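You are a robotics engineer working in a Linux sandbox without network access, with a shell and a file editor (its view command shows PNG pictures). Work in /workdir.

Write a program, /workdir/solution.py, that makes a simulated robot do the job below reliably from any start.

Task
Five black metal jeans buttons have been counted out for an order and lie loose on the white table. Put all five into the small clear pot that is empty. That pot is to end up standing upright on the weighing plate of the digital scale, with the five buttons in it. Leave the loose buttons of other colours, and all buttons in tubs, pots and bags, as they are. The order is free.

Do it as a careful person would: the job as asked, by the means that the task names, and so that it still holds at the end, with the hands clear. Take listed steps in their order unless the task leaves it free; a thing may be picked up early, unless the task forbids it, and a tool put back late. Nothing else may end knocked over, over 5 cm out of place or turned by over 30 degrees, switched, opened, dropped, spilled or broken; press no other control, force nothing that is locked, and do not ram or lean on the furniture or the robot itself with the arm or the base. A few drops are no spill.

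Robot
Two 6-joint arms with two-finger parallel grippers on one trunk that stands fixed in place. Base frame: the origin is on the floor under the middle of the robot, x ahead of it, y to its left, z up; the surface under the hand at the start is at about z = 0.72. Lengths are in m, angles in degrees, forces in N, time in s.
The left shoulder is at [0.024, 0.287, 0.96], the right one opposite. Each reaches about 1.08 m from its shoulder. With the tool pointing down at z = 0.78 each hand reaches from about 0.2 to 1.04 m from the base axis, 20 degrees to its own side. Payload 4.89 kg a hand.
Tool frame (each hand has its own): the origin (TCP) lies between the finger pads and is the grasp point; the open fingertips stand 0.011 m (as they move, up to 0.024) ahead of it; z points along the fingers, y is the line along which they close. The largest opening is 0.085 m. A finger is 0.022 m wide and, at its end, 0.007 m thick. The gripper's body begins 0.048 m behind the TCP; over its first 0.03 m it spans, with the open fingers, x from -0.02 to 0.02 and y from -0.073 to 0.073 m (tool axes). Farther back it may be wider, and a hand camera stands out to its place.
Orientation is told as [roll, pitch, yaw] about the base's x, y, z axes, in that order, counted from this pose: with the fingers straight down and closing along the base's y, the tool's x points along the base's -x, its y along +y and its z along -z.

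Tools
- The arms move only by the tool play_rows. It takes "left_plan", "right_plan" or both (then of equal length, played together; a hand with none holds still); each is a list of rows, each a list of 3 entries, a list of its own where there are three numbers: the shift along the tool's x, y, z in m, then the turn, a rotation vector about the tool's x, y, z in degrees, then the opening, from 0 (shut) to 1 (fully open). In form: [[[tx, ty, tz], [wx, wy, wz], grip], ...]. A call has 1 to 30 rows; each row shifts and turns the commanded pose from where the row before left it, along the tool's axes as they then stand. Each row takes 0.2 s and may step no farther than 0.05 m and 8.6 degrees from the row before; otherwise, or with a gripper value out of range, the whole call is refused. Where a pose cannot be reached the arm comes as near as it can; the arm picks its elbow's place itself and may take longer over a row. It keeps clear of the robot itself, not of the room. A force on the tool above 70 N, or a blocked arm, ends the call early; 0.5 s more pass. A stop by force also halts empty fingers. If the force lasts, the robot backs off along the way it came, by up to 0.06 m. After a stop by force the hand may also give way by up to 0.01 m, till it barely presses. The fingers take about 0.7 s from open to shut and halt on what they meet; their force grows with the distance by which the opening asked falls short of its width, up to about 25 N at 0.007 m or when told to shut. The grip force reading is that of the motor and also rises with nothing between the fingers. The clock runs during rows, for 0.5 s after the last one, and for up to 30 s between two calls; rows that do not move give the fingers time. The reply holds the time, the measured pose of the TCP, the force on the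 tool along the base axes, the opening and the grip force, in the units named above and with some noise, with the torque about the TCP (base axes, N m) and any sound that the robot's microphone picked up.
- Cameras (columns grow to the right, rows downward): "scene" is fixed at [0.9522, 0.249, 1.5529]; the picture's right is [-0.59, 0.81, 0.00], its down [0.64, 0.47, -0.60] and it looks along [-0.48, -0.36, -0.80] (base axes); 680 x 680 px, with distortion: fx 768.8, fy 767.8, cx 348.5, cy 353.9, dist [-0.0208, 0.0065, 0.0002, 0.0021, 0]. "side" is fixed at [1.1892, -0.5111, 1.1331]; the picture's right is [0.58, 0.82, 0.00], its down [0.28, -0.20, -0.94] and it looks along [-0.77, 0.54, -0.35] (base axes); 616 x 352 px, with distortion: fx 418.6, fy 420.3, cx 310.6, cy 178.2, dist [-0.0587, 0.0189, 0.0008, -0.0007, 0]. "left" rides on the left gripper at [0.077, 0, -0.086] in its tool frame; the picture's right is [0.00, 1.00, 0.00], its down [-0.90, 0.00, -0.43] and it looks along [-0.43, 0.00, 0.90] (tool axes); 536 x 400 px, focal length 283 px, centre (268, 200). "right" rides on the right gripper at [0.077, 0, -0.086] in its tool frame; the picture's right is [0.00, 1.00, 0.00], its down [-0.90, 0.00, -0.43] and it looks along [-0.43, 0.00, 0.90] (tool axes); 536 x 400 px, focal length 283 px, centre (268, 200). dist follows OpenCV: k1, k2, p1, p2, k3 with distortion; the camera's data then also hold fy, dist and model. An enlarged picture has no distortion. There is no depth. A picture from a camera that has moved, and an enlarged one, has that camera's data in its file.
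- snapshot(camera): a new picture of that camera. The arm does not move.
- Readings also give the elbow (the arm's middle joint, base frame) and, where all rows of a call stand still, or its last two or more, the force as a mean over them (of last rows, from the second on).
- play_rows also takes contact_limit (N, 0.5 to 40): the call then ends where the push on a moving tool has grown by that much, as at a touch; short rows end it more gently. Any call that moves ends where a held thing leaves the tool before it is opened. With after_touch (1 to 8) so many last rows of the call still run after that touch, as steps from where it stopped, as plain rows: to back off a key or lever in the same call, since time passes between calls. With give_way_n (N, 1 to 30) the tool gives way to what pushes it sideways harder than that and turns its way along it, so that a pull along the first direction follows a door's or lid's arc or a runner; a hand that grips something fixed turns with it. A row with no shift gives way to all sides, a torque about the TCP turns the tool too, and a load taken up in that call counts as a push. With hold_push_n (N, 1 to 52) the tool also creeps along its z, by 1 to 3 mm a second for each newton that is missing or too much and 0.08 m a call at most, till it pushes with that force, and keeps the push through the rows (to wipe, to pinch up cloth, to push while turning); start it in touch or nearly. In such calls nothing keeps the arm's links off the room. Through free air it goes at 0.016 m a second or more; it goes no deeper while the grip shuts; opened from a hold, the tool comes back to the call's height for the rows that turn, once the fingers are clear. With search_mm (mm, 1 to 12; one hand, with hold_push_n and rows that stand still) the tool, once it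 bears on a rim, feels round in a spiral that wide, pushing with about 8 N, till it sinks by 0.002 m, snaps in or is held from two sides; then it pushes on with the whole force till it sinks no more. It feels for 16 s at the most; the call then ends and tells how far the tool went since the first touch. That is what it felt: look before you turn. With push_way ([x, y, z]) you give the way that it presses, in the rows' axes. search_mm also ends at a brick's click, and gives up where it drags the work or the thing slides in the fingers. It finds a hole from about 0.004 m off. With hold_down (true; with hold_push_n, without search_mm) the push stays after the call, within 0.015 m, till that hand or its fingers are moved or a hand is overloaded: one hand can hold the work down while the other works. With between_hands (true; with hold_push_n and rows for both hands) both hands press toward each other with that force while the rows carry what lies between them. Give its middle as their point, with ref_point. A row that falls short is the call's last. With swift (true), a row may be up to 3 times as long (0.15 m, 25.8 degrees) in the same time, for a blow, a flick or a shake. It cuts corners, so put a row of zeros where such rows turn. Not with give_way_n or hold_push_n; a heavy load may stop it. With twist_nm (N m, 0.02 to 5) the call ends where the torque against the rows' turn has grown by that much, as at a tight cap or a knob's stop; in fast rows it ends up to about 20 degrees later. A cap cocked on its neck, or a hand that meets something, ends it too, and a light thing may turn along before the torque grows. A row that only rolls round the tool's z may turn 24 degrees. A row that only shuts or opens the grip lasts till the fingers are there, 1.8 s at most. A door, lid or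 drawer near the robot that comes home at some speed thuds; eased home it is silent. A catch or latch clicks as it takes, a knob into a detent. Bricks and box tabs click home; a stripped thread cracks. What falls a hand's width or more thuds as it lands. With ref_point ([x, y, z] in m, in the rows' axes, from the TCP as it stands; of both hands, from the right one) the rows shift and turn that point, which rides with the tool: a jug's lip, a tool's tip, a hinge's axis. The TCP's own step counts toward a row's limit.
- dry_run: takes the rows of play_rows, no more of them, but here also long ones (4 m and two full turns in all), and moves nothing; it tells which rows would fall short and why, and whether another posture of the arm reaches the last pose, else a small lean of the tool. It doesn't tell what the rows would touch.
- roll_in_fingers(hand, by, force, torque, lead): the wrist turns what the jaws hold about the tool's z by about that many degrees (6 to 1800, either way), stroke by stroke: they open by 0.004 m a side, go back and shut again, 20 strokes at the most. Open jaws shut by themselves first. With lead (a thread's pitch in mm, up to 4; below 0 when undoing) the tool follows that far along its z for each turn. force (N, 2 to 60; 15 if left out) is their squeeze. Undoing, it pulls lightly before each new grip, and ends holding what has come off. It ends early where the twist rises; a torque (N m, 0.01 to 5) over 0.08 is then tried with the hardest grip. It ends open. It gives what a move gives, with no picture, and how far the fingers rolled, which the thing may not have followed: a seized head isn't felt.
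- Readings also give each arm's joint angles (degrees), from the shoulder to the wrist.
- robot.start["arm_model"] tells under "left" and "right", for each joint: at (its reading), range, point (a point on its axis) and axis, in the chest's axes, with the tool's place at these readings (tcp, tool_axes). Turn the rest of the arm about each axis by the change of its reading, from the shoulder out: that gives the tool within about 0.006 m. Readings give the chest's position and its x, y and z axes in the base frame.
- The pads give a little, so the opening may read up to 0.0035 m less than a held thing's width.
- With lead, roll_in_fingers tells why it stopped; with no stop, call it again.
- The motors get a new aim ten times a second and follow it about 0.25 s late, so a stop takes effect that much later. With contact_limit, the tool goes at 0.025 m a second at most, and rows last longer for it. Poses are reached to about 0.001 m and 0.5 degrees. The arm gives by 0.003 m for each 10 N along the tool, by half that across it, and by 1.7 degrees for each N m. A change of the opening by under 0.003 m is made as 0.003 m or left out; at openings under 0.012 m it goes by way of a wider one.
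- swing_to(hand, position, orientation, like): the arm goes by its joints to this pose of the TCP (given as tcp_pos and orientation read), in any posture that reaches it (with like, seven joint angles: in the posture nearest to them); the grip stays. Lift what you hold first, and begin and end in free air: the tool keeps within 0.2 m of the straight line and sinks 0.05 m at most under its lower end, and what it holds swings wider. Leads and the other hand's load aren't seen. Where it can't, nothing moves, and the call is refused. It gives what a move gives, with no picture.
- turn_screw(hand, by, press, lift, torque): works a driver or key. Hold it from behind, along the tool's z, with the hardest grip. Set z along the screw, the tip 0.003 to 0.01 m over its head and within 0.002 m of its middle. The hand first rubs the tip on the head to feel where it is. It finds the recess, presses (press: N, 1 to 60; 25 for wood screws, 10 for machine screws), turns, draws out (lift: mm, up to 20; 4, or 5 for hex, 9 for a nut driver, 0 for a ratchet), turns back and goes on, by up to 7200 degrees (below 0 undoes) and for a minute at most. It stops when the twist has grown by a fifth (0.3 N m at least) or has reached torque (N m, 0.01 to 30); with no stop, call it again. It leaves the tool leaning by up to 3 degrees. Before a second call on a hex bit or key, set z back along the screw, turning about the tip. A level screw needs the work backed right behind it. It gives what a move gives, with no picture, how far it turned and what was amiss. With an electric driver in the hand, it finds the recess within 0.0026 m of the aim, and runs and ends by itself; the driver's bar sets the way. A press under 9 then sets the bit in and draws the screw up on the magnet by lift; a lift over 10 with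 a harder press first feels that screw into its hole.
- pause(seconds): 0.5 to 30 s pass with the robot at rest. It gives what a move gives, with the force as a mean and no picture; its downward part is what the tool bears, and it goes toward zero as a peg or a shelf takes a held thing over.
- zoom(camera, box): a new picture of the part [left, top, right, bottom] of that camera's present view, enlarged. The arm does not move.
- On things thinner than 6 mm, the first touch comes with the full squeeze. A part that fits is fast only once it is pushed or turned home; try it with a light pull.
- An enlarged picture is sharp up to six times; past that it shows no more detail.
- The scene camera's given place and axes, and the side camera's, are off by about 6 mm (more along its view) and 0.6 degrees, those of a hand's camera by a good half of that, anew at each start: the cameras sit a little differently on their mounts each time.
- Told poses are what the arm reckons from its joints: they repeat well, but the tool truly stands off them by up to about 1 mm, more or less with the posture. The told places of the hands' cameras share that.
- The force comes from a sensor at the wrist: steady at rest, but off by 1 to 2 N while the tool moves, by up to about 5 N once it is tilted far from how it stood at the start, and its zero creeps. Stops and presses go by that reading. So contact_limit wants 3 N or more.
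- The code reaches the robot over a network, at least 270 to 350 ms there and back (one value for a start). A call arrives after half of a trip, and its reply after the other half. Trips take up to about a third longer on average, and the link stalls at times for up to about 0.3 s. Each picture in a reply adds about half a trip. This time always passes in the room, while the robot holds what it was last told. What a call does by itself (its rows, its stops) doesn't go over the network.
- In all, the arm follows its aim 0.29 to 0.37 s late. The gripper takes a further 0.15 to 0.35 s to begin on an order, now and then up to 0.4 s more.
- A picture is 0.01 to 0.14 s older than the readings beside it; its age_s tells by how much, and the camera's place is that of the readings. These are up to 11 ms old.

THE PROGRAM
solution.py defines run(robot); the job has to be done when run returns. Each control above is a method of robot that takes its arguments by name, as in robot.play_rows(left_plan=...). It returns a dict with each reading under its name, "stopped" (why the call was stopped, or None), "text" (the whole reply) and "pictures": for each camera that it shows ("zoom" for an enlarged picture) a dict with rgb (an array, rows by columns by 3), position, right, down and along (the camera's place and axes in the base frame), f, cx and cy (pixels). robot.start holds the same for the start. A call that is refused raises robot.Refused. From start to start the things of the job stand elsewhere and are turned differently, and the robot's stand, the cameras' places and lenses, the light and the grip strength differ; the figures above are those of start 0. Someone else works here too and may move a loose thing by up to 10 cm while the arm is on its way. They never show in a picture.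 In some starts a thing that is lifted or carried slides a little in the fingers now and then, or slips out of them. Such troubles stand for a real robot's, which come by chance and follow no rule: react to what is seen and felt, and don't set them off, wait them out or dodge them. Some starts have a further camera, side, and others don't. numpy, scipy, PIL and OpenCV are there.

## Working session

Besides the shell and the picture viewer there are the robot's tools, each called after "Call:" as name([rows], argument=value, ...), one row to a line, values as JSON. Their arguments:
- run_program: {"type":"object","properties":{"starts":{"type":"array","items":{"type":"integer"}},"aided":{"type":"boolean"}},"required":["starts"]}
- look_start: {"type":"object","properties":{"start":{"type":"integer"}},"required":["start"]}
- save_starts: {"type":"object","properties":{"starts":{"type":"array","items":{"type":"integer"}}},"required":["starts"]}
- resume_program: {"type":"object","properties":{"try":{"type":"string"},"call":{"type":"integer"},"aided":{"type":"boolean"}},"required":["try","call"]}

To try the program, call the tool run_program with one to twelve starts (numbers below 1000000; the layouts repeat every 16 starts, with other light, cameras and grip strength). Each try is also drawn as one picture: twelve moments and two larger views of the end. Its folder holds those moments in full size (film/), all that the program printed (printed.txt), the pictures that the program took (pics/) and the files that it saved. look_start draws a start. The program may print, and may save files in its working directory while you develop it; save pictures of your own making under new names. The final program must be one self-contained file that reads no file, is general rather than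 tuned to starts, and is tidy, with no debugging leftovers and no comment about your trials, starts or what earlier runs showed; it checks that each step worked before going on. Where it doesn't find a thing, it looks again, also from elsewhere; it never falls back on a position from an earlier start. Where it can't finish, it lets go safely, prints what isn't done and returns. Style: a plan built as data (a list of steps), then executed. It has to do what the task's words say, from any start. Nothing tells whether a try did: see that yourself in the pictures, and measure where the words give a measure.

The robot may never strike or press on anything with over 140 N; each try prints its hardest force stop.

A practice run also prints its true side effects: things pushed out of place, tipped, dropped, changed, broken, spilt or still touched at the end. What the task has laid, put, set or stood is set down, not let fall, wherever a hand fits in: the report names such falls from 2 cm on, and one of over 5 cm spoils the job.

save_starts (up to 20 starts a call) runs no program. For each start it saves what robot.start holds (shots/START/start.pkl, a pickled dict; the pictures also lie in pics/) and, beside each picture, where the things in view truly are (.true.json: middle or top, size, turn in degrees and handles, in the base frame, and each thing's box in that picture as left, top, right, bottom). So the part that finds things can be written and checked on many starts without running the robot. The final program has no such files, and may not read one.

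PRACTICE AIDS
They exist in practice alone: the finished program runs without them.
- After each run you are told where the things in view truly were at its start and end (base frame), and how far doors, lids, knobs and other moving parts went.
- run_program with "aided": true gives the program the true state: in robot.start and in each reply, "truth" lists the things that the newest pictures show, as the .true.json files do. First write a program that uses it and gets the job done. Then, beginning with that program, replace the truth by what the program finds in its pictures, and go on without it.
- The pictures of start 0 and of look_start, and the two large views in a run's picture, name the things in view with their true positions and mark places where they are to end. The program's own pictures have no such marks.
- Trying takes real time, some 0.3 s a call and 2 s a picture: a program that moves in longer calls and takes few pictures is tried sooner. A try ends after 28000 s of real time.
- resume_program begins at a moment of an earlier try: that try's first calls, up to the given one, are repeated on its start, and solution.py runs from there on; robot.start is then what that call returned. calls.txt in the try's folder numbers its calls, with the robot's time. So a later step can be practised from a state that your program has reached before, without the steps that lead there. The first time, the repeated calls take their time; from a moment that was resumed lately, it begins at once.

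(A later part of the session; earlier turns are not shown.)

```bash
cd /workdir && wc -l dev/core.py && sed -n 1,480p dev/core.py
```

```text
970 dev/core.py
"""Put the five black jeans buttons into the empty clear pot and stand the pot on the scale.

One hand does the job, guided by its own camera. It takes each button by the stem, sets it down
on the pot's floor, and then carries the pot by pinching one wall. Lengths are in m, angles in
degrees; a "height" is counted from the table top.
"""
from collections import Counter, namedtuple
from contextlib import suppress
from functools import cached_property, partial
from itertools import combinations, cycle, product

import cv2
import numpy as np
from scipy import fft, ndimage
from scipy.optimize import differential_evolution, least_squares, minimize
from scipy.spatial import KDTree
from scipy.spatial.transform import Rotation

# The things
TABLE_Z = 0.72
WORK_MIDDLE = np.array([0.60, -0.02])
BUTTONS = 5
BUTTON_RADIUS = 0.0085
BUTTON_EDGE = 0.0025        # height of a lying button's outline
STEM_GRIP = 0.0048          # fingertips this high pass over the disc and meet the stem
POT_HEIGHT = 0.045
POT_FLOOR = 0.003
POT_TAPER = 8.0
SCALE_HEIGHT = 0.018
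SCALE_HALF = np.array([0.110, 0.085])
PLATE_MIDDLE = np.array([-0.018, 0.0])      # in the scale's frame, whose x points to the display
TARE_KEY = np.array([0.087, 0.055])

# The robot
FINGERTIP = 0.0245          # from the TCP to the tips of nearly shut fingers
FULLY_OPEN = 0.085
CAMERA_BACK = 0.077         # the hand camera's place, from the fingertips
CAMERA_UP = 0.110
FINGERS_BEGIN = np.array([0, 0.012, 0.128])     # just above their tips, in that camera's axes
ARM_LENGTH = 0.808          # from shoulder to wrist, with the elbow a little bent
WRIST_OUT = 0.11            # what the wrist adds to that when the fingers point down
WRIST_UP = 0.03             # the wrist over the shoulder when they touch the table
WRIST_RANGE = 135           # yaw to either side of the direction in which the arm points
FINGERS_DOWN = Rotation.from_matrix(np.diag([-1.0, 1.0, -1.0]))

# The way of working
BUTTON_OPENING = 0.024
FINGERS_AT_TIPS = (0.012, 0.021)    # half the room that the fingers take at that opening
FINGERS_AT_RIM = (0.018, 0.040)
STEM_OPENINGS = (0.0078, 0.0033)    # nearly there, then a light hold: a hard shut can eject a stem
WALL_OPENINGS = (0.008, 0.0)
RIM_CLEARANCE = 0.0035      # under a carried button
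FINGER_ROOM = 0.023         # between the pot's rim and a button that is to be picked up
POT_LIFT = 0.044
TOUCH_FORCE = 4.0
PLATE_TOLERANCE = 0.015
LEANING = 7.0               # the least tilt of the pot that can be told from upright
HINT_SCORE = 0.15           # an outline match that is worth a closer look
POT_SCORE = 0.28            # those that are believed
SCALE_SCORE = 0.45


class Setback(Exception):
    """A step did not work out; the plan decides what to do next."""


# ---------------------------------------------------------------- geometry

def unit(degrees):
    return np.array([np.cos(np.radians(degrees)), np.sin(np.radians(degrees))])


def bearing(vector):
    return np.degrees(np.arctan2(vector[1], vector[0]))


def nearest_angle(angle, to, period=360):
    return (angle - to + period / 2) % period - period / 2 + to


def turned(xy, degrees):
    return np.asarray(xy) @ np.array([unit(degrees), unit(degrees + 90)])


def at(xy, height):
    xy = np.asarray(xy, float)
    return np.concatenate([xy, np.full(xy.shape[:-1] + (1,), height)], -1)


def distance(a, b):
    return np.linalg.norm(np.subtract(a, b), axis=-1)


class Pose(namedtuple("Pose", "x y height yaw tilt_x tilt_y", defaults=(0.0, 0.0))):
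    """Where a thing's foot is, or the point between the fingertips, and how it is turned."""

    @property
    def xy(self):
        return np.array(self[:2])

    @property
    def tilt(self):
        return np.hypot(self.tilt_x, self.tilt_y)

    @property
    def rotation(self):
        tilt, yaw = Rotation.from_rotvec([[*self[4:], 0], [0, 0, self.yaw]], degrees=True)
        return tilt * yaw

    def to_table(self, points):
        return self.rotation.apply(points) + self[:3]

    def to_own(self, xy):
        return turned(xy - self.xy, -self.yaw)


class Patch:
    """A level square cut into cells; axis 0 runs along x and axis 1 along y."""

    def __init__(self, middle, half, cell=0.001):
        self.cell = cell
        self.size = 2 * round(half / cell)
        self.corner = np.asarray(middle) - self.size / 2 * cell
        self.xy = self.place(np.stack(np.indices((self.size, self.size)), -1))

    def place(self, index):
        return self.corner + np.asarray(index) * self.cell


class Shape:
    """The level outlines of a thing, as points in its own frame with the normal at each."""

    def __init__(self, symmetry, *outlines):
        table = np.vstack(outlines)
        self.symmetry = symmetry
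        self.points, self.normals = table[:, :3], table[:, 3]
        self.neighbours = self.points + 0.001 * at(unit(self.normals + 90).T, 0)
        self.sides = ((self.normals + 45) // 90 % 4).astype(int)


def rounded_box(height, half, radius, spacing, middle=(0, 0)):
    """Rows of x, y, height and the normal's direction along a rounded rectangle."""
    half = np.broadcast_to(half, 2)
    rows = []
    for side, (out, along) in enumerate([half, half[::-1]] * 2):
        straight = [([out, y], 0) for y in np.arange(radius - along, along - radius, spacing)]
        bend = [([out, along] + radius * (unit(angle) - 1), angle)
                for angle in np.arange(0, 90, np.degrees(spacing / radius))]
        rows += [[*(turned(xy, 90 * side) + middle), height, normal + 90 * side]
                 for xy, normal in straight + bend]
    return np.array(rows)


POT_RIM = rounded_box(0.044, 0.0465, 0.017, 0.002)
POT = Shape(90, POT_RIM,
            rounded_box(0.044, 0.044, 0.0145, 0.002),                       # inside of the rim
            rounded_box(0.002, 0.038, 0.013, 0.004),                        # bottom
            rounded_box(0.002, 0.032, 0.009, 0.002))                        # foot ring
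SCALE = Shape(360, rounded_box(SCALE_HEIGHT, SCALE_HALF, 0.018, 0.003),
              rounded_box(SCALE_HEIGHT, (0.012, 0.03), 0.001, 0.0015, (0.087, 0)),      # display
              rounded_box(SCALE_HEIGHT, 0.009, 0.009, 0.001, TARE_KEY))


# ---------------------------------------------------------------- seeing

def blurred(image, sigma):
    return cv2.GaussianBlur(image, (0, 0), sigma)


def disc(radius):
    return cv2.getStructuringElement(cv2.MORPH_ELLIPSE, (2 * radius + 1,) * 2)


class View:
    """A picture of a hand camera. `mount` is how far that camera sits off its given place."""

    def __init__(self, picture, mount):
        self.rgb = np.asarray(picture["rgb"], np.float32)
        self.focal = picture["f"]
        self.middle = np.array([picture["cx"], picture["cy"]]) - 0.5
        self.given_position = np.subtract(picture["position"], [0, 0, TABLE_Z])
        self.given_axes = np.array([picture[axis] for axis in ("right", "down", "along")])
        self.remount(mount)

    def remount(self, mount):
        self.position = self.given_position + mount[:3] @ self.given_axes
        self.axes = Rotation.from_rotvec(mount[3:], degrees=True).as_matrix().T @ self.given_axes

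    def pixels(self, points):
        local = (points - self.position) @ self.axes.T
        return self.middle + self.focal * local[..., :2] / np.maximum(local[..., 2:], 1e-3)

    def on_level(self, pixels, height):
        rays = at((pixels - self.middle) / self.focal, 1) @ self.axes
        return self.position[:2] + rays[..., :2] * (height - self.position[2]) / rays[..., 2:]

    @cached_property
    def unhidden(self):
        """1 where the room shows, 0 on the black fingers that come in from the lower edge."""
        value = blurred(self.rgb.max(2), 1)
        top = int(self.pixels(self.given_position + FINGERS_BEGIN @ self.given_axes)[1])
        dark = np.uint8(value[top:] < 0.5 * np.percentile(value, 80))
        dark = cv2.morphologyEx(dark, cv2.MORPH_OPEN, disc(2))
        labels = cv2.connectedComponents(dark)[1]
        fingers = cv2.dilate(np.float32(np.isin(labels, labels[-1]) & dark), disc(4))
        return 1 - np.pad(fingers, ((top, 0), (0, 0)))

    @cached_property
    def edges(self):
        """Each pixel's edge normal as a complex doubled angle; any edge above the grain counts."""
        red, green, blue = np.moveaxis(self.rgb, 2, 0)
        fine = max(1.1, 0.0007 * self.focal / self.position[2])
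        tensor = np.zeros_like(self.rgb)
        for channel, sigma in ((red + green + blue, fine), (2 * green - red - blue, 2.5 * fine)):
            detail = blurred(channel, sigma) - blurred(channel, 3 * sigma)
            du, dv = cv2.Scharr(detail, -1, 1, 0), cv2.Scharr(detail, -1, 0, 1)
            power = du * du + dv * dv
            grain = max(np.median(power[self.unhidden > 0]), 50 / fine ** 2)
            tensor += np.dstack([du * du - dv * dv, 2 * du * dv, power]) / grain
        real, imaginary, power = np.moveaxis(blurred(tensor, fine), 2, 0)
        return (real + 1j * imaginary) * self.unhidden / (np.maximum(power, blurred(power, fine)) + 1)

    @cached_property
    def colours(self):
        """The picture with the table's white as 1, and no colour cast on that or on the fingers."""
        rgb = self.rgb / np.percentile(self.rgb[self.unhidden > 0], 75, axis=0)
        black = np.percentile(rgb[self.unhidden == 0], 30, axis=0)
        return np.float32(rgb - (black - black.mean()) * (1 - rgb) / (1 - black))

    def flat_colours(self, patch, height):
        """The colours laid onto a level, and which cells the picture shows."""
        where = np.float32(self.pixels(at(patch.xy, height)))
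        colours = cv2.remap(self.colours, where, None, cv2.INTER_LINEAR, borderMode=cv2.BORDER_REPLICATE)
        return colours, cv2.remap(self.unhidden, where, None, cv2.INTER_NEAREST) > 0

    def flat_edges(self, patch, height):
        """The edges laid onto a level, and which cells the picture shows."""
        where = np.float32(self.pixels(at(patch.xy, height)))
        doubled = sample(self.edges, where)
        normal = np.sqrt(doubled)
        along_x, along_y = (step[..., 0] * normal.real + step[..., 1] * normal.imag
                            for step in np.gradient(where, axis=(0, 1)))
        flat = (along_x + 1j * along_y) ** 2
        return flat * abs(doubled) / (abs(flat) + 1e-9), sample(self.unhidden, where)


def sample(image, pixels):
    return ndimage.map_coordinates(image, [pixels[..., 1], pixels[..., 0]], order=1)


def outline_support(views, shape, pose):
    """For each point of the shape: how well the edges agree with it, and whether it is in sight."""
    points, neighbours = pose.to_table(shape.points), pose.to_table(shape.neighbours)
    agreement = seen = 0
    for view in views:
        pixels = view.pixels(points)
        tangent = (view.pixels(neighbours) - pixels) @ [1, 1j]
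        agreement -= (sample(view.edges, pixels) * np.exp(-2j * np.angle(tangent))).real
        seen += sample(view.unhidden, pixels)
    return agreement / np.maximum(seen, 1), np.minimum(seen, 1)


def outline_score(views, shape, pose):
    """The agreement of the sides in sight but for the best two, so that a mere corner fails."""
    agreement, seen = (np.bincount(shape.sides, part) for part in outline_support(views, shape, pose))
    in_sight = seen > 0.3 * np.bincount(shape.sides)
    return np.sort(agreement[in_sight] / seen[in_sight])[:-2].mean() if in_sight.sum() > 2 else 0.0


def fit_outline(views, shape, guess):
    """The score and pose of the best match near a guess, whose height and tilt it keeps."""
    steps = np.array([Pose(0.002, 0, 0, 0), Pose(0, 0.002, 0, 0), Pose(0, 0, 0, 1.5)])

    def misfit(change):
        return -outline_support(views, shape, Pose(*(change @ steps + guess)))[0].mean()

    simplex = np.eye(len(steps) + 1, len(steps), -1)
    fit = minimize(misfit, simplex[0], method="Nelder-Mead",
                   options={"initial_simplex": simplex, "xatol": 0.08, "fatol": 0.005})
    pose = Pose(*(fit.x @ steps + guess))
    return outline_score(views, shape, pose), pose


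def fit_leaning_pot(views, level):
    """The score and pose of the best match for a pot that may lean, with its rim near a level guess."""
    def under_rim(values):
        return Pose(*Pose(*values).to_table([0, 0, -POT_HEIGHT])[:2], *values[2:])

    def misfit(values):
        return -outline_support(views, POT, under_rim(values))[0].mean()

    middle, half = level._replace(height=0.011), np.array([0.018, 0.018, 0.011, 7, 28, 28])
    fit = differential_evolution(misfit, np.transpose([middle - half, middle + half]), popsize=8,
                                 maxiter=120, recombination=0.5, seed=0, polish=False)
    return outline_score(views, POT, under_rim(fit.x)), under_rim(fit.x)


def search_outline(views, shape, patch, height, count):
    """The `count` best places in a patch for a shape that stands at a height, best first."""
    size = fft.next_fast_len(patch.size + int(abs(shape.points).max() / patch.cell))
    spectra = {}
    for level in set(shape.points[:, 2]):
        edges, seen = map(sum, zip(*(view.flat_edges(patch, height + level) for view in views)))
        spectra[level] = fft.fft2(edges / np.maximum(seen, 1), (size, size))

    def response(yaw):
        total = 0
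        for level, spectrum in spectra.items():
            chosen = shape.points[:, 2] == level
            cells = np.round(turned(shape.points[chosen, :2], yaw) / patch.cell).astype(int)
            stamp = np.zeros((size, size), np.complex64)
            np.add.at(stamp, tuple(cells.T), np.exp(2j * np.radians(shape.normals[chosen] + yaw)))
            total += spectrum * fft.fft2(stamp).conj()
        return np.float32(fft.ifft2(total).real[: patch.size, : patch.size])

    yaws = np.arange(0, shape.symmetry, 3)
    responses = np.dstack([response(yaw) for yaw in yaws])
    best = responses.max(2)
    peaks = zip(*np.nonzero(best == ndimage.maximum_filter(best, round(0.04 / patch.cell))))
    fits = [fit_outline(views, shape, Pose(*patch.place(peak), height, yaws[responses[peak].argmax()]))
            for peak in sorted(peaks, key=lambda peak: -best[peak])[:count]]
    return sorted(fits, reverse=True)


def dark_spots(value):
    """The millimetre cells of small things that are much darker than what they lie on."""
    ground = cv2.morphologyEx(blurred(value, 1), cv2.MORPH_CLOSE, np.ones((41, 41), np.uint8))
    dark = value < 0.55 * np.minimum(ground, 1.1)
    gaps = ndimage.label(~dark)[0]
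    return dark | (np.bincount(gaps.ravel())[gaps] < 60)


def is_black(colours):
    darker_half = colours[colours.max(1) <= np.median(colours.max(1))].mean(0)
    return darker_half.max() < 0.25 and np.ptp(darker_half) < 0.045


def sharp_edges(colours):
    slopes = np.gradient(np.log(blurred(colours, 1) + 0.1), axis=(0, 1))
    return np.hypot(*slopes).max(2) > 0.045


def loose_buttons(view, patch):
    """The pixels of black round things of a button's size that lie apart from any heap."""
    colours, seen = view.flat_colours(patch, BUTTON_EDGE)
    dark, busy = dark_spots(colours.max(2)), sharp_edges(colours)
    core = np.maximum(ndimage.distance_transform_edt(dark) - 5, 0)
    labels = ndimage.label(core, np.ones((3, 3)))[0]
    found = []
    for label, box in enumerate(ndimage.find_objects(labels), 1):
        near = tuple(slice(max(part.start - 26, 0), part.stop + 26) for part in box)
        depth = core[near] * (labels[near] == label)
        middle = np.average(patch.xy[near].reshape(-1, 2), axis=0, weights=depth.ravel() ** 2)
        away = distance(patch.xy[near], middle)
        round_enough = 0.8 < depth.max() < 5.5 and away[depth > 0].max() < 0.007
        if (round_enough and seen[near][away < 0.01].all() and is_black(colours[near][away < 0.007])
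                and busy[near][(away > 0.013) & (away < 0.026)].mean() < 0.45):
            found.append(view.pixels(at(middle, BUTTON_EDGE)))
    return np.reshape(found, (-1, 2))


Contents = namedtuple("Contents", "count cells")


def look_into(view, pot):
    """The black buttons in a pot; None if the view shows other things in it, or too little of its floor."""
    floor = pot.to_table([0, 0, POT_FLOOR + BUTTON_EDGE])
    patch = Patch(floor[:2], 0.07)
    colours, seen = view.flat_colours(patch, floor[2])
    from_middle = abs(pot.to_own(patch.xy)).max(2)
    if seen[from_middle < 0.032].mean() < 0.9 or distance(view.position[:2], pot.xy) > 0.7 * view.position[2]:
        return None
    dark = dark_spots(colours.max(2)) & seen & (from_middle < 0.040)
    labels, blobs = ndimage.label(cv2.morphologyEx(np.uint8(dark), cv2.MORPH_OPEN, disc(2)))
    count, black = 0, np.zeros_like(dark)
    for blob in (labels == label for label in range(1, blobs + 1)):
        if is_black(colours[blob]):
            count += int(blob.sum() * patch.cell ** 2 / (np.pi * BUTTON_RADIUS ** 2) + 0.55)
            black |= blob
    rest = seen & (from_middle < 0.032) & (cv2.dilate(np.uint8(black), disc(2)) == 0)
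    bare = (colours.min(2) > 0.5) & (np.ptp(colours, axis=2) < 0.15)
    other = max(dark_spots(colours.min(2))[rest].sum(), rest.sum() - 3 * bare[rest].sum())
    return Contents(count, patch.xy[black]) if other <= 320 and count <= BUTTONS else None


def pot_contents(views, pot):
    """The most buttons that any of the views shows in a pot; None if it may be another pot."""
    return max(filter(None, (look_into(view, pot) for view in views)), key=lambda seen: seen.count, default=None)


def clutter(view, patch):
    """Points on the edges of whatever lies on the table."""
    colours, seen = view.flat_colours(patch, BUTTON_EDGE)
    edges = np.uint8(sharp_edges(colours) & seen)
    return patch.xy[cv2.morphologyEx(edges, cv2.MORPH_OPEN, np.ones((2, 2))) > 0]


def camera_mount(views):
    """The camera's offset that makes the views agree on where the buttons lie, or None."""
    spread = np.array([0.0035, 0.0035, 0.006, 0.35, 0.35, 0.35])
    patch = Patch(WORK_MIDDLE, 0.36)
    sightings = [(view, loose_buttons(view, patch)) for view in views]

    def places(mount):
        for view in views:
            view.remount(mount)
        return [view.on_level(pixels, BUTTON_EDGE) for view, pixels in sightings]

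    def misfit(mount, pairs):
        xy = places(mount)
        return np.concatenate([mount / spread] + [(xy[a][i] - xy[b][j]) / 0.0006 for a, i, b, j in pairs])

    mount = np.zeros(6)
    for tolerance in (0.018, 0.004):
        xy = places(mount)
        pairs = [(a, i, b, j) for a, b in combinations(range(len(views)), 2)
                 for i, j in np.argwhere(distance(xy[a][:, None], xy[b]) < tolerance)]
        if len(pairs) < 5:
            return None
        mount = least_squares(misfit, mount, x_scale=spread, loss="soft_l1", f_scale=2, args=(pairs,)).x
    places(mount)
    return mount


# ---------------------------------------------------------------- moving

class Hand:
    """Moves the point between one hand's fingertips and keeps track of where it is aimed."""

    def __init__(self, robot, side):
        self.robot, self.side, self.reply = robot, side, robot.start
        first_axis = np.array(robot.start["arm_model"][side]["point"][0])
        self.base = (first_axis @ robot.start["chest axes"] + robot.start["chest position"])[:2]
        self.mount = np.zeros(6)
        self.opening = min(self.width, FULLY_OPEN)
        self.aim = self._measured(0)

    @property
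    def width(self):
        return self.reply[f"{self.side}_grip_width"]

    @property
    def holding(self):
        return self.opening < 0.005 and self.width > 0.002 and self.reply[f"{self.side}_grasp_force"] > 2

    def _measured(self, near_yaw):
        rotation = Rotation.from_euler("xyz", self.reply[f"{self.side}_orientation"], degrees=True)
        up = rotation.apply([0, 0, 1])
        tilt = np.degrees(np.arccos(min(up[2], 1))) * unit(bearing(up) + 90)
        yaw = bearing((Rotation.from_rotvec([*-tilt, 0], degrees=True) * rotation).apply([1, 0, 0]))
        tip = self.reply[f"{self.side}_tcp_pos"] - FINGERTIP * up - [0, 0, TABLE_Z]
        return Pose(*tip, nearest_angle(yaw, near_yaw), *tilt)

    def _rows(self, start, goal, step):
        """Rows for a straight way, each with the pose that it leads to."""
        change = np.subtract(goal, start)
        count = int(max(np.linalg.norm(change[:3]) / step, np.linalg.norm(change[3:]) / 8.2)) + 1
        poses = [Pose(*pose) for pose in np.linspace(start, goal, count + 1)]
        rows = []
        for before, after in zip(poses, poses[1:]):
            to_tool = (before.rotation * FINGERS_DOWN).inv()
            shift = to_tool.apply(after.to_table([0, 0, FINGERTIP]) - before.to_table([0, 0, FINGERTIP]))
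            turn = (to_tool * after.rotation * FINGERS_DOWN).as_rotvec(degrees=True)
            rows.append(([shift.tolist(), turn.tolist(), self.opening / FULLY_OPEN], after))
        return rows

    def _play(self, rows, **options):
        """Plays rows and tells whether they were stopped. The aim follows what the arm reports."""
        for first in range(0, len(rows), 30):
            plan, poses = zip(*rows[first:first + 30])
            self.reply = self.robot.play_rows(**{f"{self.side}_plan": list(plan)}, **options)
            stopped = bool(self.reply["stopped"])
            error = np.subtract(self._measured((self.aim.yaw + poses[-1].yaw) / 2), poses[-1])
            is_noise = abs(error) < [0.0015, 0.0015, 0 if stopped else 0.0015, 0.8, 0.8, 0.8]
            self.aim = Pose(*(np.where(is_noise, 0.4, 1) * error + poses[-1]))
            if stopped:
                return True
        return False

    def move(self, goal, step=0.045):
```

```bash
cd /workdir && sed -n 481,1000p dev/core.py; cat dev/mk.sh; cat dev/debug.py; cat dev/inject.py
```

```text
        held = self.holding
        stopped = self._play(self._rows(self.aim, goal, step))
        if held and not self.holding:
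            raise Setback("what the hand held has slipped out")
        if stopped or distance(self.aim[:3], goal[:3]) > 0.006 or abs(self.aim.yaw - goal.yaw) > 3:
            raise Setback(f"the hand did not get there ({self.reply['stopped'] or 'out of reach'})")

    def rise(self, height, step=0.03):
        if self.aim.height < height - 0.002:
            self.move(self.aim._replace(height=height), step)

    def lower(self, goal, beyond):
        """Goes down to a goal, and slowly so far past it, till it touches; tells whether it did."""
        end = goal._replace(height=goal.height - beyond)
        for _ in range(3):
            began, held = self.aim.height, self.holding
            slow = goal._replace(height=min(goal.height + 0.004, began))
            rows = self._rows(self.aim, slow, 0.005) + self._rows(slow, end, 0.002)
            if not self._play(rows, contact_limit=TOUCH_FORCE):
                return False
            if not goal.height + 0.002 < self.aim.height < began - 0.002 or held != self.holding:
                break
        return True

    def grip(self, opening):
        self.opening = opening
        self._play(self._rows(self.aim, self.aim, 1))

    def reachable(self, xy, height):
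        """The place nearest to xy where the fingers can point straight down at that height."""
        reach = np.sqrt(ARM_LENGTH ** 2 - (height + WRIST_UP) ** 2) + WRIST_OUT
        return self.base + (xy - self.base) * min(1, reach / distance(xy, self.base))

    def can_reach(self, xy):
        return np.allclose(xy, self.reachable(xy, 0))

    def heading(self, xy):
        return bearing(xy - self.base)

    def can_turn_to(self, xy, yaw):
        return abs(yaw - self.heading(xy)) <= WRIST_RANGE

    def picture(self):
        return View(self.robot.snapshot(camera=self.side)["pictures"][self.side], self.mount)


# ---------------------------------------------------------------- the job

# Where to look from for an overview: the target's offset, the camera's height and the hand's yaw.
OVERVIEWS = [((0.0, 0.0), 0.44, -25), ((0.06, 0.0), 0.44, 85), ((0.0, 0.0), 0.31, 60),
             ((-0.17, 0.0), 0.44, 15), ((0.0, 0.18), 0.44, 70), ((0.22, 0.0), 0.40, 100),
             ((0.05, -0.2), 0.44, 80), ((0.0, 0.0), 0.33, 0)]


def clearance(points, fingers, half):
    """The least distance of some points from a box around the fingers; below 0 if one is inside."""
    outside = abs(fingers.to_own(points)) - half
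    gaps = np.linalg.norm(np.maximum(outside, 0), axis=1) + np.minimum(outside.max(1), 0)
    return gaps.min(initial=0.012)


def rim_of(pot):
    return pot.to_table(POT_RIM[:, :3])


def crowds(pot, xy):
    return distance(rim_of(pot)[:, :2], xy).min() < FINGER_ROOM


def is_still_there(view, shape, pose):
    """Whether a thing's outline shows where it was seen before, and nowhere near that much better."""
    score, fitted = fit_outline([view], shape, pose)
    around = Patch(pose.xy, abs(shape.points).max() + 0.08, 0.002)
    rival = search_outline([view], shape, around, pose.height, 1)[0][0]
    return score > max(HINT_SCORE, 0.7 * rival) and distance(fitted.xy, pose.xy) < 0.005


class Job:
    """What is known about the table, and the actions that the plan is made of."""

    def __init__(self, robot):
        self.hand, self.idle_hand = Hand(robot, "right"), Hand(robot, "left")
        self.viewpoints = cycle(OVERVIEWS)
        self.overview = []
        self.calibrated = False
        self.scale = self.pot = None
        self.contents = Contents(0, np.empty((0, 2)))
        self.loose = []
        self.glances = cycle((0, 25, -25))
        self.tried_grips, self.alarms = [], []
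        self.taken_at = None
        self.grip_shift, self.grip_height = 0.0, STEM_GRIP

    # What holds

    def rest_pose(self, hand):
        return Pose(*(hand.base + [0.42, 0]), 0.28, 0)

    def at_rest(self, hand):
        return distance(hand.aim[:3], self.rest_pose(hand)[:3]) < 0.02 and not hand.holding

    def button_in_pot(self, number):
        return self.contents.count >= number

    def button_taken(self, number):
        return self.button_in_pot(number) or self.hand.holding

    def button_found(self, number):
        return self.button_taken(number) or bool(self.loose)

    def button_has_room(self, number):
        return self.button_taken(number) or bool(self.buttons_with_room())

    def buttons_with_room(self):
        return [xy for xy in self.loose if self.pot and not crowds(self.pot, xy)]

    def plate(self):
        return Pose(*self.scale.to_table(at(PLATE_MIDDLE, SCALE_HEIGHT)), self.scale.yaw)

    def pot_on_plate(self):
        return (self.pot and self.scale and distance(self.pot[:3], self.plate()[:3]) < PLATE_TOLERANCE
                and self.pot.tilt < LEANING)

    def ground_at(self, xy):
        return SCALE_HEIGHT if self.scale and all(abs(self.scale.to_own(xy)) < SCALE_HALF) else 0.0

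    def rim_height(self):
        return rim_of(self.pot)[:, 2].max() + 0.001 if self.pot else SCALE_HEIGHT + POT_HEIGHT

    def along_side(self, thing):
        """The yaw along a side of a square thing that suits the wrist best."""
        return nearest_angle(thing.yaw, self.hand.heading(thing.xy) - 5, 90)

    # Getting about

    def travel(self, goal, opening):
        """Takes the hand up out of the clutter, then to a pose; empty fingers open on the way."""
        self.hand.rise(self.rim_height() + 0.01)
        if not self.hand.holding:
            self.hand.opening = opening
        self.hand.move(goal)

    def close_on(self, widest, openings):
        """Closes the fingers, and opens them again unless they hold something up to so wide."""
        before, self.taken_at = self.hand.opening, self.hand.aim
        for opening in openings:
            self.hand.grip(opening)
        if not self.hand.holding or self.hand.width > widest:
            self.hand.grip(before)

    def put_back(self):
        """Sets whatever the hand holds down where it was taken from."""
        if self.hand.holding:
            with suppress(Setback):
                self.hand.move(self.taken_at._replace(height=self.hand.aim.height), 0.022)
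            self.hand.lower(self.hand.aim._replace(height=self.taken_at.height), 0.014)
            self.hand.grip(self.hand.width + 0.01)

    # Looking

    def look(self, xy, height, yaw, slant=12, opening=FULLY_OPEN):
        """A view from a camera so high up, which sees xy so many degrees off the vertical."""
        tip = xy + unit(yaw) * (CAMERA_BACK - height * np.tan(np.radians(slant)))
        self.travel(Pose(*self.hand.reachable(tip, height - CAMERA_UP), height - CAMERA_UP, yaw), opening)
        return self.hand.picture()

    def overviews(self):
        """Yields the last few overviews: first those at hand, then with new ones from elsewhere."""
        self.put_back()
        if self.overview:
            yield self.overview[-3:]
        for _ in OVERVIEWS:
            offset, height, yaw = next(self.viewpoints)
            self.overview.append(self.look(WORK_MIDDLE + offset, height, yaw))
            yield self.overview[-3:]

    def forget_overview(self):
        self.overview, self.viewpoints = [], cycle(OVERVIEWS)

    def calibrate(self):
        for views in self.overviews():
            if len(views) == 3 and (mount := camera_mount(self.overview)) is not None:
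                self.hand.mount, self.calibrated = mount, True
                return
        raise Setback("too few buttons are in sight")

    def inspect_scale(self, xy):
        self.scale = None
        view = self.look(xy, 0.30, self.hand.heading(xy) + 60)
        score, pose = search_outline([view], SCALE, Patch(xy, 0.25, 0.003), 0, 2)[0]
        if score > SCALE_SCORE:
            self.scale = pose
        return self.scale

    def find_scale(self):
        for views in self.overviews():
            score, hint = search_outline(views, SCALE, Patch(WORK_MIDDLE, 0.48, 0.003), 0, 2)[0]
            if score > HINT_SCORE and self.inspect_scale(hint.xy):
                return
        raise Setback("the scale is not in sight")

    def inspect_pot(self, xy, yaw, expected):
        """Looks into the pot near xy; from more sides if it is unclear or the count is unexpected."""
        self.pot, views = None, []
        for height, slant, aside in ((0.22, 10, 0), (0.25, 3, 0.05), (0.25, 18, -0.05)):
            ground = self.ground_at(xy)
            views.append(self.look(xy + aside * unit(yaw + 90), ground + height, yaw, slant, BUTTON_OPENING))
            score, pose = max(search_outline(views, POT, Patch(xy, 0.15, 0.002), ground, 3),
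                              key=lambda fit: fit[0] - 2 * distance(fit[1].xy, xy))
            leaning_score, leaning = fit_leaning_pot(views, pose)
            if leaning.tilt > LEANING and leaning_score > score + 0.06:
                score, pose = leaning_score, leaning
            if score < POT_SCORE:
                continue
            xy = pose.xy
            if contents := pot_contents(views, pose):
                self.pot = pose
                if contents.count >= self.contents.count or not pose.tilt:     # a tilt piles them up
                    self.contents = contents
                if contents.count == expected and not pose.tilt:
                    break
        return self.pot

    def find_pot(self):
        """Takes a closer look at one likely place after each overview, those tried least first."""
        tried = []

        def promise(hint):
            score, pose = hint
            return score - distance(pose.xy, WORK_MIDDLE) - 0.3 * sum(distance(pose.xy, xy) < 0.03 for xy in tried)

        for views in self.overviews():
            hints = [(score, pose) for ground in (0, SCALE_HEIGHT)
                     for score, pose in search_outline(views, POT, Patch(WORK_MIDDLE, 0.4, 0.002), ground, 5)
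                     if score > HINT_SCORE and (self.hand.can_reach(pose.xy) or self.ground_at(pose.xy))
                     and pot_contents(views, pose)]
            if hints:
                pose = max(hints, key=promise)[1]
                tried.append(pose.xy)
                if self.inspect_pot(pose.xy, self.along_side(pose), self.contents.count):
                    return
        raise Setback("the pot is not in sight")

    def confirm_pot(self):
        """Makes sure, from where the hand hovers, that the pot still stands where it was seen."""
        if not is_still_there(self.hand.picture(), POT, self.pot):
            self.inspect_pot(self.pot.xy, self.hand.aim.yaw, self.contents.count)
            raise Setback("the pot is not where it was seen")

    def is_loose(self, xy):
        in_pot = abs(self.pot.to_own(xy)).max() < 0.038
        is_key = self.scale and distance(self.scale.to_own(xy), TARE_KEY) < 0.03
        return not in_pot and not is_key and self.hand.can_reach(xy)

    def buttons_in(self, view, patch):
        return [xy for xy in view.on_level(loose_buttons(view, patch), BUTTON_EDGE) if self.is_loose(xy)]

    def forget_button(self, xy):
        self.loose = [known for known in self.loose if distance(known, xy) > 0.012]

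    def views_for_buttons(self):
        """Yields the overviews at hand, then views of what the pot may hide, then new overviews."""
        yield self.overview
        for side in range(0, 360, 90):
            beside = self.pot.xy + 0.11 * unit(self.pot.yaw + side)
            yield [self.look(beside, 0.26, self.along_side(self.pot), 0)]
        yield from self.overviews()

    def find_button(self):
        """Looks for loose buttons; one that went astray may also have landed in the pot."""
        if not self.overview:
            before = self.contents.count
            if not self.inspect_pot(self.pot.xy, self.along_side(self.pot), before) or self.contents.count > before:
                return
        patch = Patch(WORK_MIDDLE, 0.42)
        for views in self.views_for_buttons():
            for xy in (xy for view in views for xy in self.buttons_in(view, patch)):
                self.forget_button(xy)
                self.loose.append(xy)
            if self.loose:
                return
        raise Setback("no loose black button is in sight")

    # Buttons

    def best_grip(self, view, xy):
        """The yaw, and the shift along the fingers' width, that leave them most room at a button."""
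        things, rim = clutter(view, Patch(xy, 0.05)), rim_of(self.pot)[:, :2]
        things = things[distance(things, xy) > 0.013]
        earlier = [pose.yaw for pose in self.tried_grips if distance(pose.xy, xy) < 0.01]

        def merit(grip):
            yaw, shift = grip
            fingers = Pose(*(xy + shift * unit(yaw)), 0, yaw)
            room = min(clearance(things, fingers, FINGERS_AT_TIPS), clearance(rim, fingers, FINGERS_AT_RIM))
            tried = sum(abs(nearest_angle(old - yaw, 0, 180)) < 30 for old in earlier)
            return (min(room, 0.002) if shift else room) - 0.005 * tried - 2e-5 * abs(yaw - self.hand.aim.yaw)

        yaws = [yaw for yaw in self.hand.aim.yaw + np.arange(-180, 180, 5) if self.hand.can_turn_to(xy, yaw)]
        return max(product(yaws, (0, -0.005, 0.005)), key=merit)

    def nearest_button(self, view, xy, within):
        found = [seen for seen in self.buttons_in(view, Patch(xy, within + 0.04)) if distance(seen, xy) < within]
        if not found:
            raise Setback("the button is not where it was seen")
        return min(found, key=partial(distance, xy))

    def check_way_down(self, view):
        """Raises an alarm, once for each place, if the pot seems to have come under the fingers."""
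        score, pot = search_outline([view], POT, Patch(self.hand.aim.xy, 0.14, 0.002), self.pot.height, 1)[0]
        is_news = distance([self.pot.xy, *self.alarms], pot.xy).min() > 0.01
        if score > POT_SCORE and is_news and clearance(rim_of(pot)[:, :2], self.hand.aim, FINGERS_AT_RIM) < 0:
            self.alarms.append(pot.xy)
            self.pot, self.loose = None, []
            raise Setback("the pot has moved near the button")

    def hover_over_button(self, expected):
        """Brings the open fingers over a button and tells their pose on the ground around it."""
        self.forget_button(expected)
        above = self.look(expected, 0.23, self.along_side(self.pot) + next(self.glances), 4, BUTTON_OPENING)
        first = self.nearest_button(above, expected, 0.11)
        self.forget_button(first)
        yaw, self.grip_shift = self.best_grip(above, first)
        self.tried_grips.append(Pose(*first, 0, yaw))
        shift = self.grip_shift * unit(yaw)
        self.travel(Pose(*(first + shift), self.rim_height() + 0.012, yaw), BUTTON_OPENING)
        close = self.hand.picture()
        self.check_way_down(close)

        # The two lines of sight meet at the button, also if it has come to lie on something.
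        second = self.nearest_button(close, first, 0.025)
        grounds = np.arange(0, 0.04, 0.0005)
        lines = [np.array([view.on_level(view.pixels(at(xy, BUTTON_EDGE)), ground + BUTTON_EDGE)
                           for ground in grounds]) for view, xy in ((above, first), (close, second))]
        gaps = distance(*lines)
        if gaps.min() > 0.003 or crowds(self.pot, first):
            self.loose.append(first)
            raise Setback("the button lies elsewhere than it seemed")
        lowest = np.argmax(gaps < gaps.min() + 0.0007)
        return Pose(*((lines[0][lowest] + lines[1][lowest]) / 2 + shift), grounds[lowest], yaw)

    def take_button(self):
        self.forget_overview()
        ground = self.hover_over_button(min(self.buttons_with_room(), key=partial(distance, self.pot.xy)))
        self.hand.lower(ground, ground.height + 0.006)
        felt = self.hand.aim.height
        if felt < ground.height + 0.006:
            stem = max(min(felt, ground.height + 0.001) + STEM_GRIP, felt + 0.0007)
            self.hand.move(ground._replace(height=stem))
            self.close_on(2 * BUTTON_RADIUS + 0.003, STEM_OPENINGS)
            # A button that lay on its side rears up in the grip and lifts the fingers.
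            self.grip_height = STEM_GRIP + self.hand.aim.height - stem
        if not self.hand.holding:
            self.pot, self.loose = None, []
            raise Setback("the fingers did not get hold of the button")
        self.hand.rise(self.carrying_height(), 0.02)

    def carrying_height(self):
        return self.rim_height() + RIM_CLEARANCE + self.grip_height

    def free_spot(self, yaw):
        """A place for the fingers on the pot's floor with room for their button, outermost first."""
        offsets = np.array(list(product(np.linspace(-0.022, 0.022, 23), (-0.011, 0, 0.011))))
        offsets = offsets[abs(offsets[:, 0] - self.grip_shift) < 0.024]
        spots = self.pot.xy + turned(offsets, yaw)
        gaps = distance(spots[:, None] - self.grip_shift * unit(yaw), self.contents.cells)
        return spots[np.argmax(gaps.min(1, initial=BUTTON_RADIUS + 0.003) + 0.05 * abs(offsets).sum(1))]

    def put_button(self):
        self.forget_overview()
        yaw, before = self.along_side(self.pot), self.contents.count
        spot = Pose(*self.free_spot(yaw), self.pot.height + POT_FLOOR + self.grip_height, yaw)
        self.hand.rise(self.carrying_height(), 0.02)
        self.hand.move(spot._replace(height=self.carrying_height()), 0.03)
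        self.confirm_pot()
        self.hand.lower(spot, 0.008)
        if self.hand.aim.height < spot.height + 0.016:
            self.hand.grip(max(self.hand.width + 0.005, 0.014))
        self.inspect_pot(self.pot.xy, yaw, before + (not self.hand.holding))
        if self.contents.count <= before:
            raise Setback("the button is not in the pot")

    # The pot

    def pinch_pose(self, pot):
        """The fingertips half-way down the wall that faces the arm, leaning as that wall does."""
        outward = self.along_side(pot) + 180
        tip = pot.to_table(at(0.0418 * unit(outward - pot.yaw), 0.023))
        return Pose(*tip, outward - 90, *(POT_TAPER * unit(outward + 90) + pot[4:]))

    def take_pot(self):
        self.forget_overview()
        pinch = self.pinch_pose(self.pot)
        rise = self.rim_height() + 0.012 - pinch.height
        self.travel(Pose(*pinch.to_table([0, 0, rise]), *pinch[3:]), 0.028)
        self.confirm_pot()
        self.pot = None
        if not self.hand.lower(pinch, 0):
            self.close_on(0.009, WALL_OPENINGS)
        if not self.hand.holding:
            raise Setback("the fingers did not get hold of the pot's wall")

    def carry_pot(self, place):
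        """Stands the pot at a place; if something is amiss on the way, back where it was."""
        self.take_pot()
        goal = self.pinch_pose(place)
        carrying = goal._replace(height=goal.height - place.height + POT_LIFT)
        try:
            self.hand.rise(carrying.height, 0.012)
            self.hand.move(carrying, 0.022)
            if place.height > 0 and not is_still_there(self.hand.picture(), SCALE, self.scale):
                raise Setback("the scale is not where it was seen")
            self.hand.lower(goal, 0.014)
            self.hand.grip(BUTTON_OPENING)
        finally:
            self.put_back()
            self.hand.move(Pose(*self.hand.aim.to_table([0, 0, 0.05]), *self.hand.aim[3:]), 0.015)
        self.inspect_pot(place.xy, goal.yaw, self.contents.count)

    def make_room(self):
        """Stands the pot on bare table a little way off, clear of the button that lies against it."""
        view = self.look(WORK_MIDDLE, 0.40, self.along_side(self.pot), 18)
        things = clutter(view, Patch(WORK_MIDDLE, 0.23))
        things = np.vstack([things[abs(self.pot.to_own(things)).max(1) > 0.042], *self.loose])
        places = Patch(WORK_MIDDLE, 0.13, 0.005).xy.reshape(-1, 2)
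        room = np.minimum(KDTree(things).query(places)[0], 0.095)
        best = places[np.argmax(room - 0.1 * distance(places, self.pot.xy))]
        self.carry_pot(Pose(*best, self.ground_at(best), self.pot.yaw))

    def stand_pot_on_scale(self):
        self.put_back()
        if not self.inspect_scale(self.scale.xy):
            raise Setback("the scale is not where it was seen")
        self.carry_pot(self.plate())
        self.inspect_scale(self.scale.xy)

    # Beginning and end

    def park_idle_hand(self):
        self.idle_hand.move(self.rest_pose(self.idle_hand))

    def withdraw(self):
        self.put_back()
        self.hand.rise(0.18)
        self.travel(self.rest_pose(self.hand), FULLY_OPEN)


# ---------------------------------------------------------------- the plan

Step = namedtuple("Step", "name act done needs tries")


def build_plan(job):
    park = Step("move the idle hand aside", job.park_idle_hand, partial(job.at_rest, job.idle_hand), [], 2)
    camera = Step("calibrate the hand camera", job.calibrate, lambda: job.calibrated, [park], 2)
    scale = Step("find the scale", job.find_scale, lambda: job.scale, [camera], 4)
    pot = Step("find the pot", job.find_pot, lambda: job.pot, [camera], 12)
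    plan, previous = [park, camera, scale, pot], pot
    for number in range(1, BUTTONS + 1):
        for name, act, done in ((f"find button {number}", job.find_button, job.button_found),
                                (f"make room at button {number}", job.make_room, job.button_has_room),
                                (f"pick up button {number}", job.take_button, job.button_taken),
                                (f"put button {number} into the pot", job.put_button, job.button_in_pot)):
            previous = Step(name, act, partial(done, number), [pot, previous], 8)
            plan.append(previous)
    return plan + [
        Step("stand the pot on the weighing plate", job.stand_pot_on_scale, job.pot_on_plate, [scale, pot], 7),
        Step("take the hand clear", job.withdraw, partial(job.at_rest, job.hand), [], 3)]


def execute(plan, setbacks):
    """Always works on the first step that is not done yet, or no longer, and can be tried."""
    tries = Counter()

    def is_due(step):
        return not step.done() and tries[step.name] < step.tries and all(need.done() for need in step.needs)

    while step := next(filter(is_due, plan), None):
        tries[step.name] += 1
        try:
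            step.act()
            print(f"{step.name}: {'done' if step.done() else 'not yet'}")
        except setbacks as setback:
            print(f"{step.name}: {setback}")
    return [step.name for step in plan if not step.done()]


def run(robot):
    left_undone = execute(build_plan(Job(robot)), (Setback, robot.Refused))
    print("Not done: " + "; ".join(left_undone) if left_undone else "The job is done.")
#!/bin/sh
cd /workdir; cat dev/core.py dev/debug.py > solution.py; python3 -m py_compile solution.py && echo ok


# ======== development harness
import time as _time, pickle as _pickle, traceback as _tb
np.set_printoptions(precision=4, suppress=True, linewidth=200)
_LOG = open("debug.txt", "w"); _PICS = []; _T = [0.0]
def _log(*a):
    _LOG.write(f"[{_T[0]:6.1f}] " + " ".join(str(x) for x in a) + "\n"); _LOG.flush()
def _fmt(x):
    if isinstance(x, Pose): return "P(%.4f %.4f %.4f %.1f %.1f %.1f)" % tuple(x)
    if isinstance(x, Contents): return f"C({x.count},{len(x.cells)})"
    if isinstance(x, View): return f"V{x.n}"
    if isinstance(x, Shape): return "POT" if x is POT else "SCALE"
    if isinstance(x, (Patch, Job, Hand)): return ""
    if isinstance(x, (list, tuple)): return "[" + " ".join(_fmt(y) for y in x) + "]"
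    if isinstance(x, (float, np.floating)): return "%.4f" % x
    if isinstance(x, np.ndarray): return str(x.round(4).tolist()) if x.size < 30 else f"arr{x.shape}"
    return str(x)
def _wrap(owner, name):
    f = owner[name] if isinstance(owner, dict) else getattr(owner, name)
    def g(*a, **k):
        try: r = f(*a, **k)
        except Exception as e:
            _log(name, _fmt(a), k or "", "RAISED", repr(e)); raise
        _log(name, _fmt(a), k or "", "->", _fmt(r)); return r
    if isinstance(owner, dict): owner[name] = g
    else: setattr(owner, name, g)
for _n in ("search_outline", "pot_contents", "camera_mount", "is_still_there"): _wrap(globals(), _n)
for _n in ("lower",): _wrap(Hand, _n)
for _n in ("inspect_pot", "inspect_scale", "confirm_pot", "buttons_in", "best_grip", "hover_over_button", "free_spot"):
    if hasattr(Job, _n): _wrap(Job, _n)
_fo = fit_leaning_pot
def fit_leaning_pot(views, guess):
    r = _fo(views, guess); _log("fit_free", _fmt(views), _fmt(r))
    return r
_vi = View.__init__
def _vinit(self, picture, mount):
    _vi(self, picture, mount); self.n = len(_PICS); _PICS.append(picture); _log("picture", self.n)
View.__init__ = _vinit
_pl = Hand._play
def _play(self, rows, **o):
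    r = _pl(self, rows, **o); R = self.reply; s = self.side; _T[0] = R.get("t", _T[0])
    _log("  play", s[0], len(rows), o or "", "to", _fmt(rows[-1][1]), "got", _fmt(self._measured(self.aim.yaw)), "w %.4f/%.4f/%.0f" % (self.width, self.opening, R[s + "_grasp_force"]), "F", R[s + "_contact_force"], R["stopped"] or "",
         *[l for l in R["text"].splitlines() if "sound" in l or "heard" in l])
    return r
Hand._play = _play
_print = print
def print(*a):
    _log("##", *a)
    if "done" != str(a[0])[-4:]: _print(f"[{_T[0]:.0f}]", *a)
_run = run
def run(robot):
    try: _run(robot)
    except Exception: _print(_tb.format_exc())
    finally: _pickle.dump(_PICS, open("pics.pkl", "wb"))

_rng = None; _drops = Counter(); _JOB = []
_ji = Job.__init__
def _jinit(self, robot):
    global _rng
    _ji(self, robot); _JOB.append(self); _rng = np.random.default_rng(int(robot.start["pictures"]["scene"]["rgb"].sum()) + SALT)
Job.__init__ = _jinit
_mv = Hand.move
def _move(self, goal, step=0.045):
    job = _JOB[0]
    if self.holding and distance(goal.xy, self.aim.xy) > 0.05 and abs(goal.height - self.aim.height) < 0.004:
        kind = "pot" if self.opening == 0 else "button"
        if _drops[kind] < LIMIT[kind] and (kind == "pot" and goal.x > 0.74 or kind == "button" and _rng.random() < 0.7):
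            _drops[kind] += 1; keep = self.opening
            line = [Pose(*p) for p in np.linspace(self.aim, goal, 200)]
            if kind == "button" and _rng.random() < 0.6:
                d = _rng.uniform(0.044, 0.060)
                stop = next(p for p in line if abs(job.pot.to_own(p.xy)).max() < d)
                self._play(self._rows(self.aim, stop, step)); self.grip(0.014)
            else:
                if kind == "pot":
                    d = _rng.uniform(*POT_AT)
                    stop = next(p for p in line if distance(p.xy, goal.xy) < d)
                else:
                    stop = line[_rng.integers(40, 200)]
                rows = self._rows(self.aim, stop, step)
                rows[-1][0][2] = 0.016 / FULLY_OPEN
                self._play(rows)
            _print(f"[{_T[0]:.0f}] INJECT", kind, _fmt(stop)); _log("INJECT", kind, _fmt(stop))
            self.grip(keep)
            raise Setback("done")
    return _mv(self, goal, step)
Hand.move = _move
```

```bash
cd /workdir && sh dev/mk.sh && cp dev/core.py dev/core_v019.py
```

```text
ok
```

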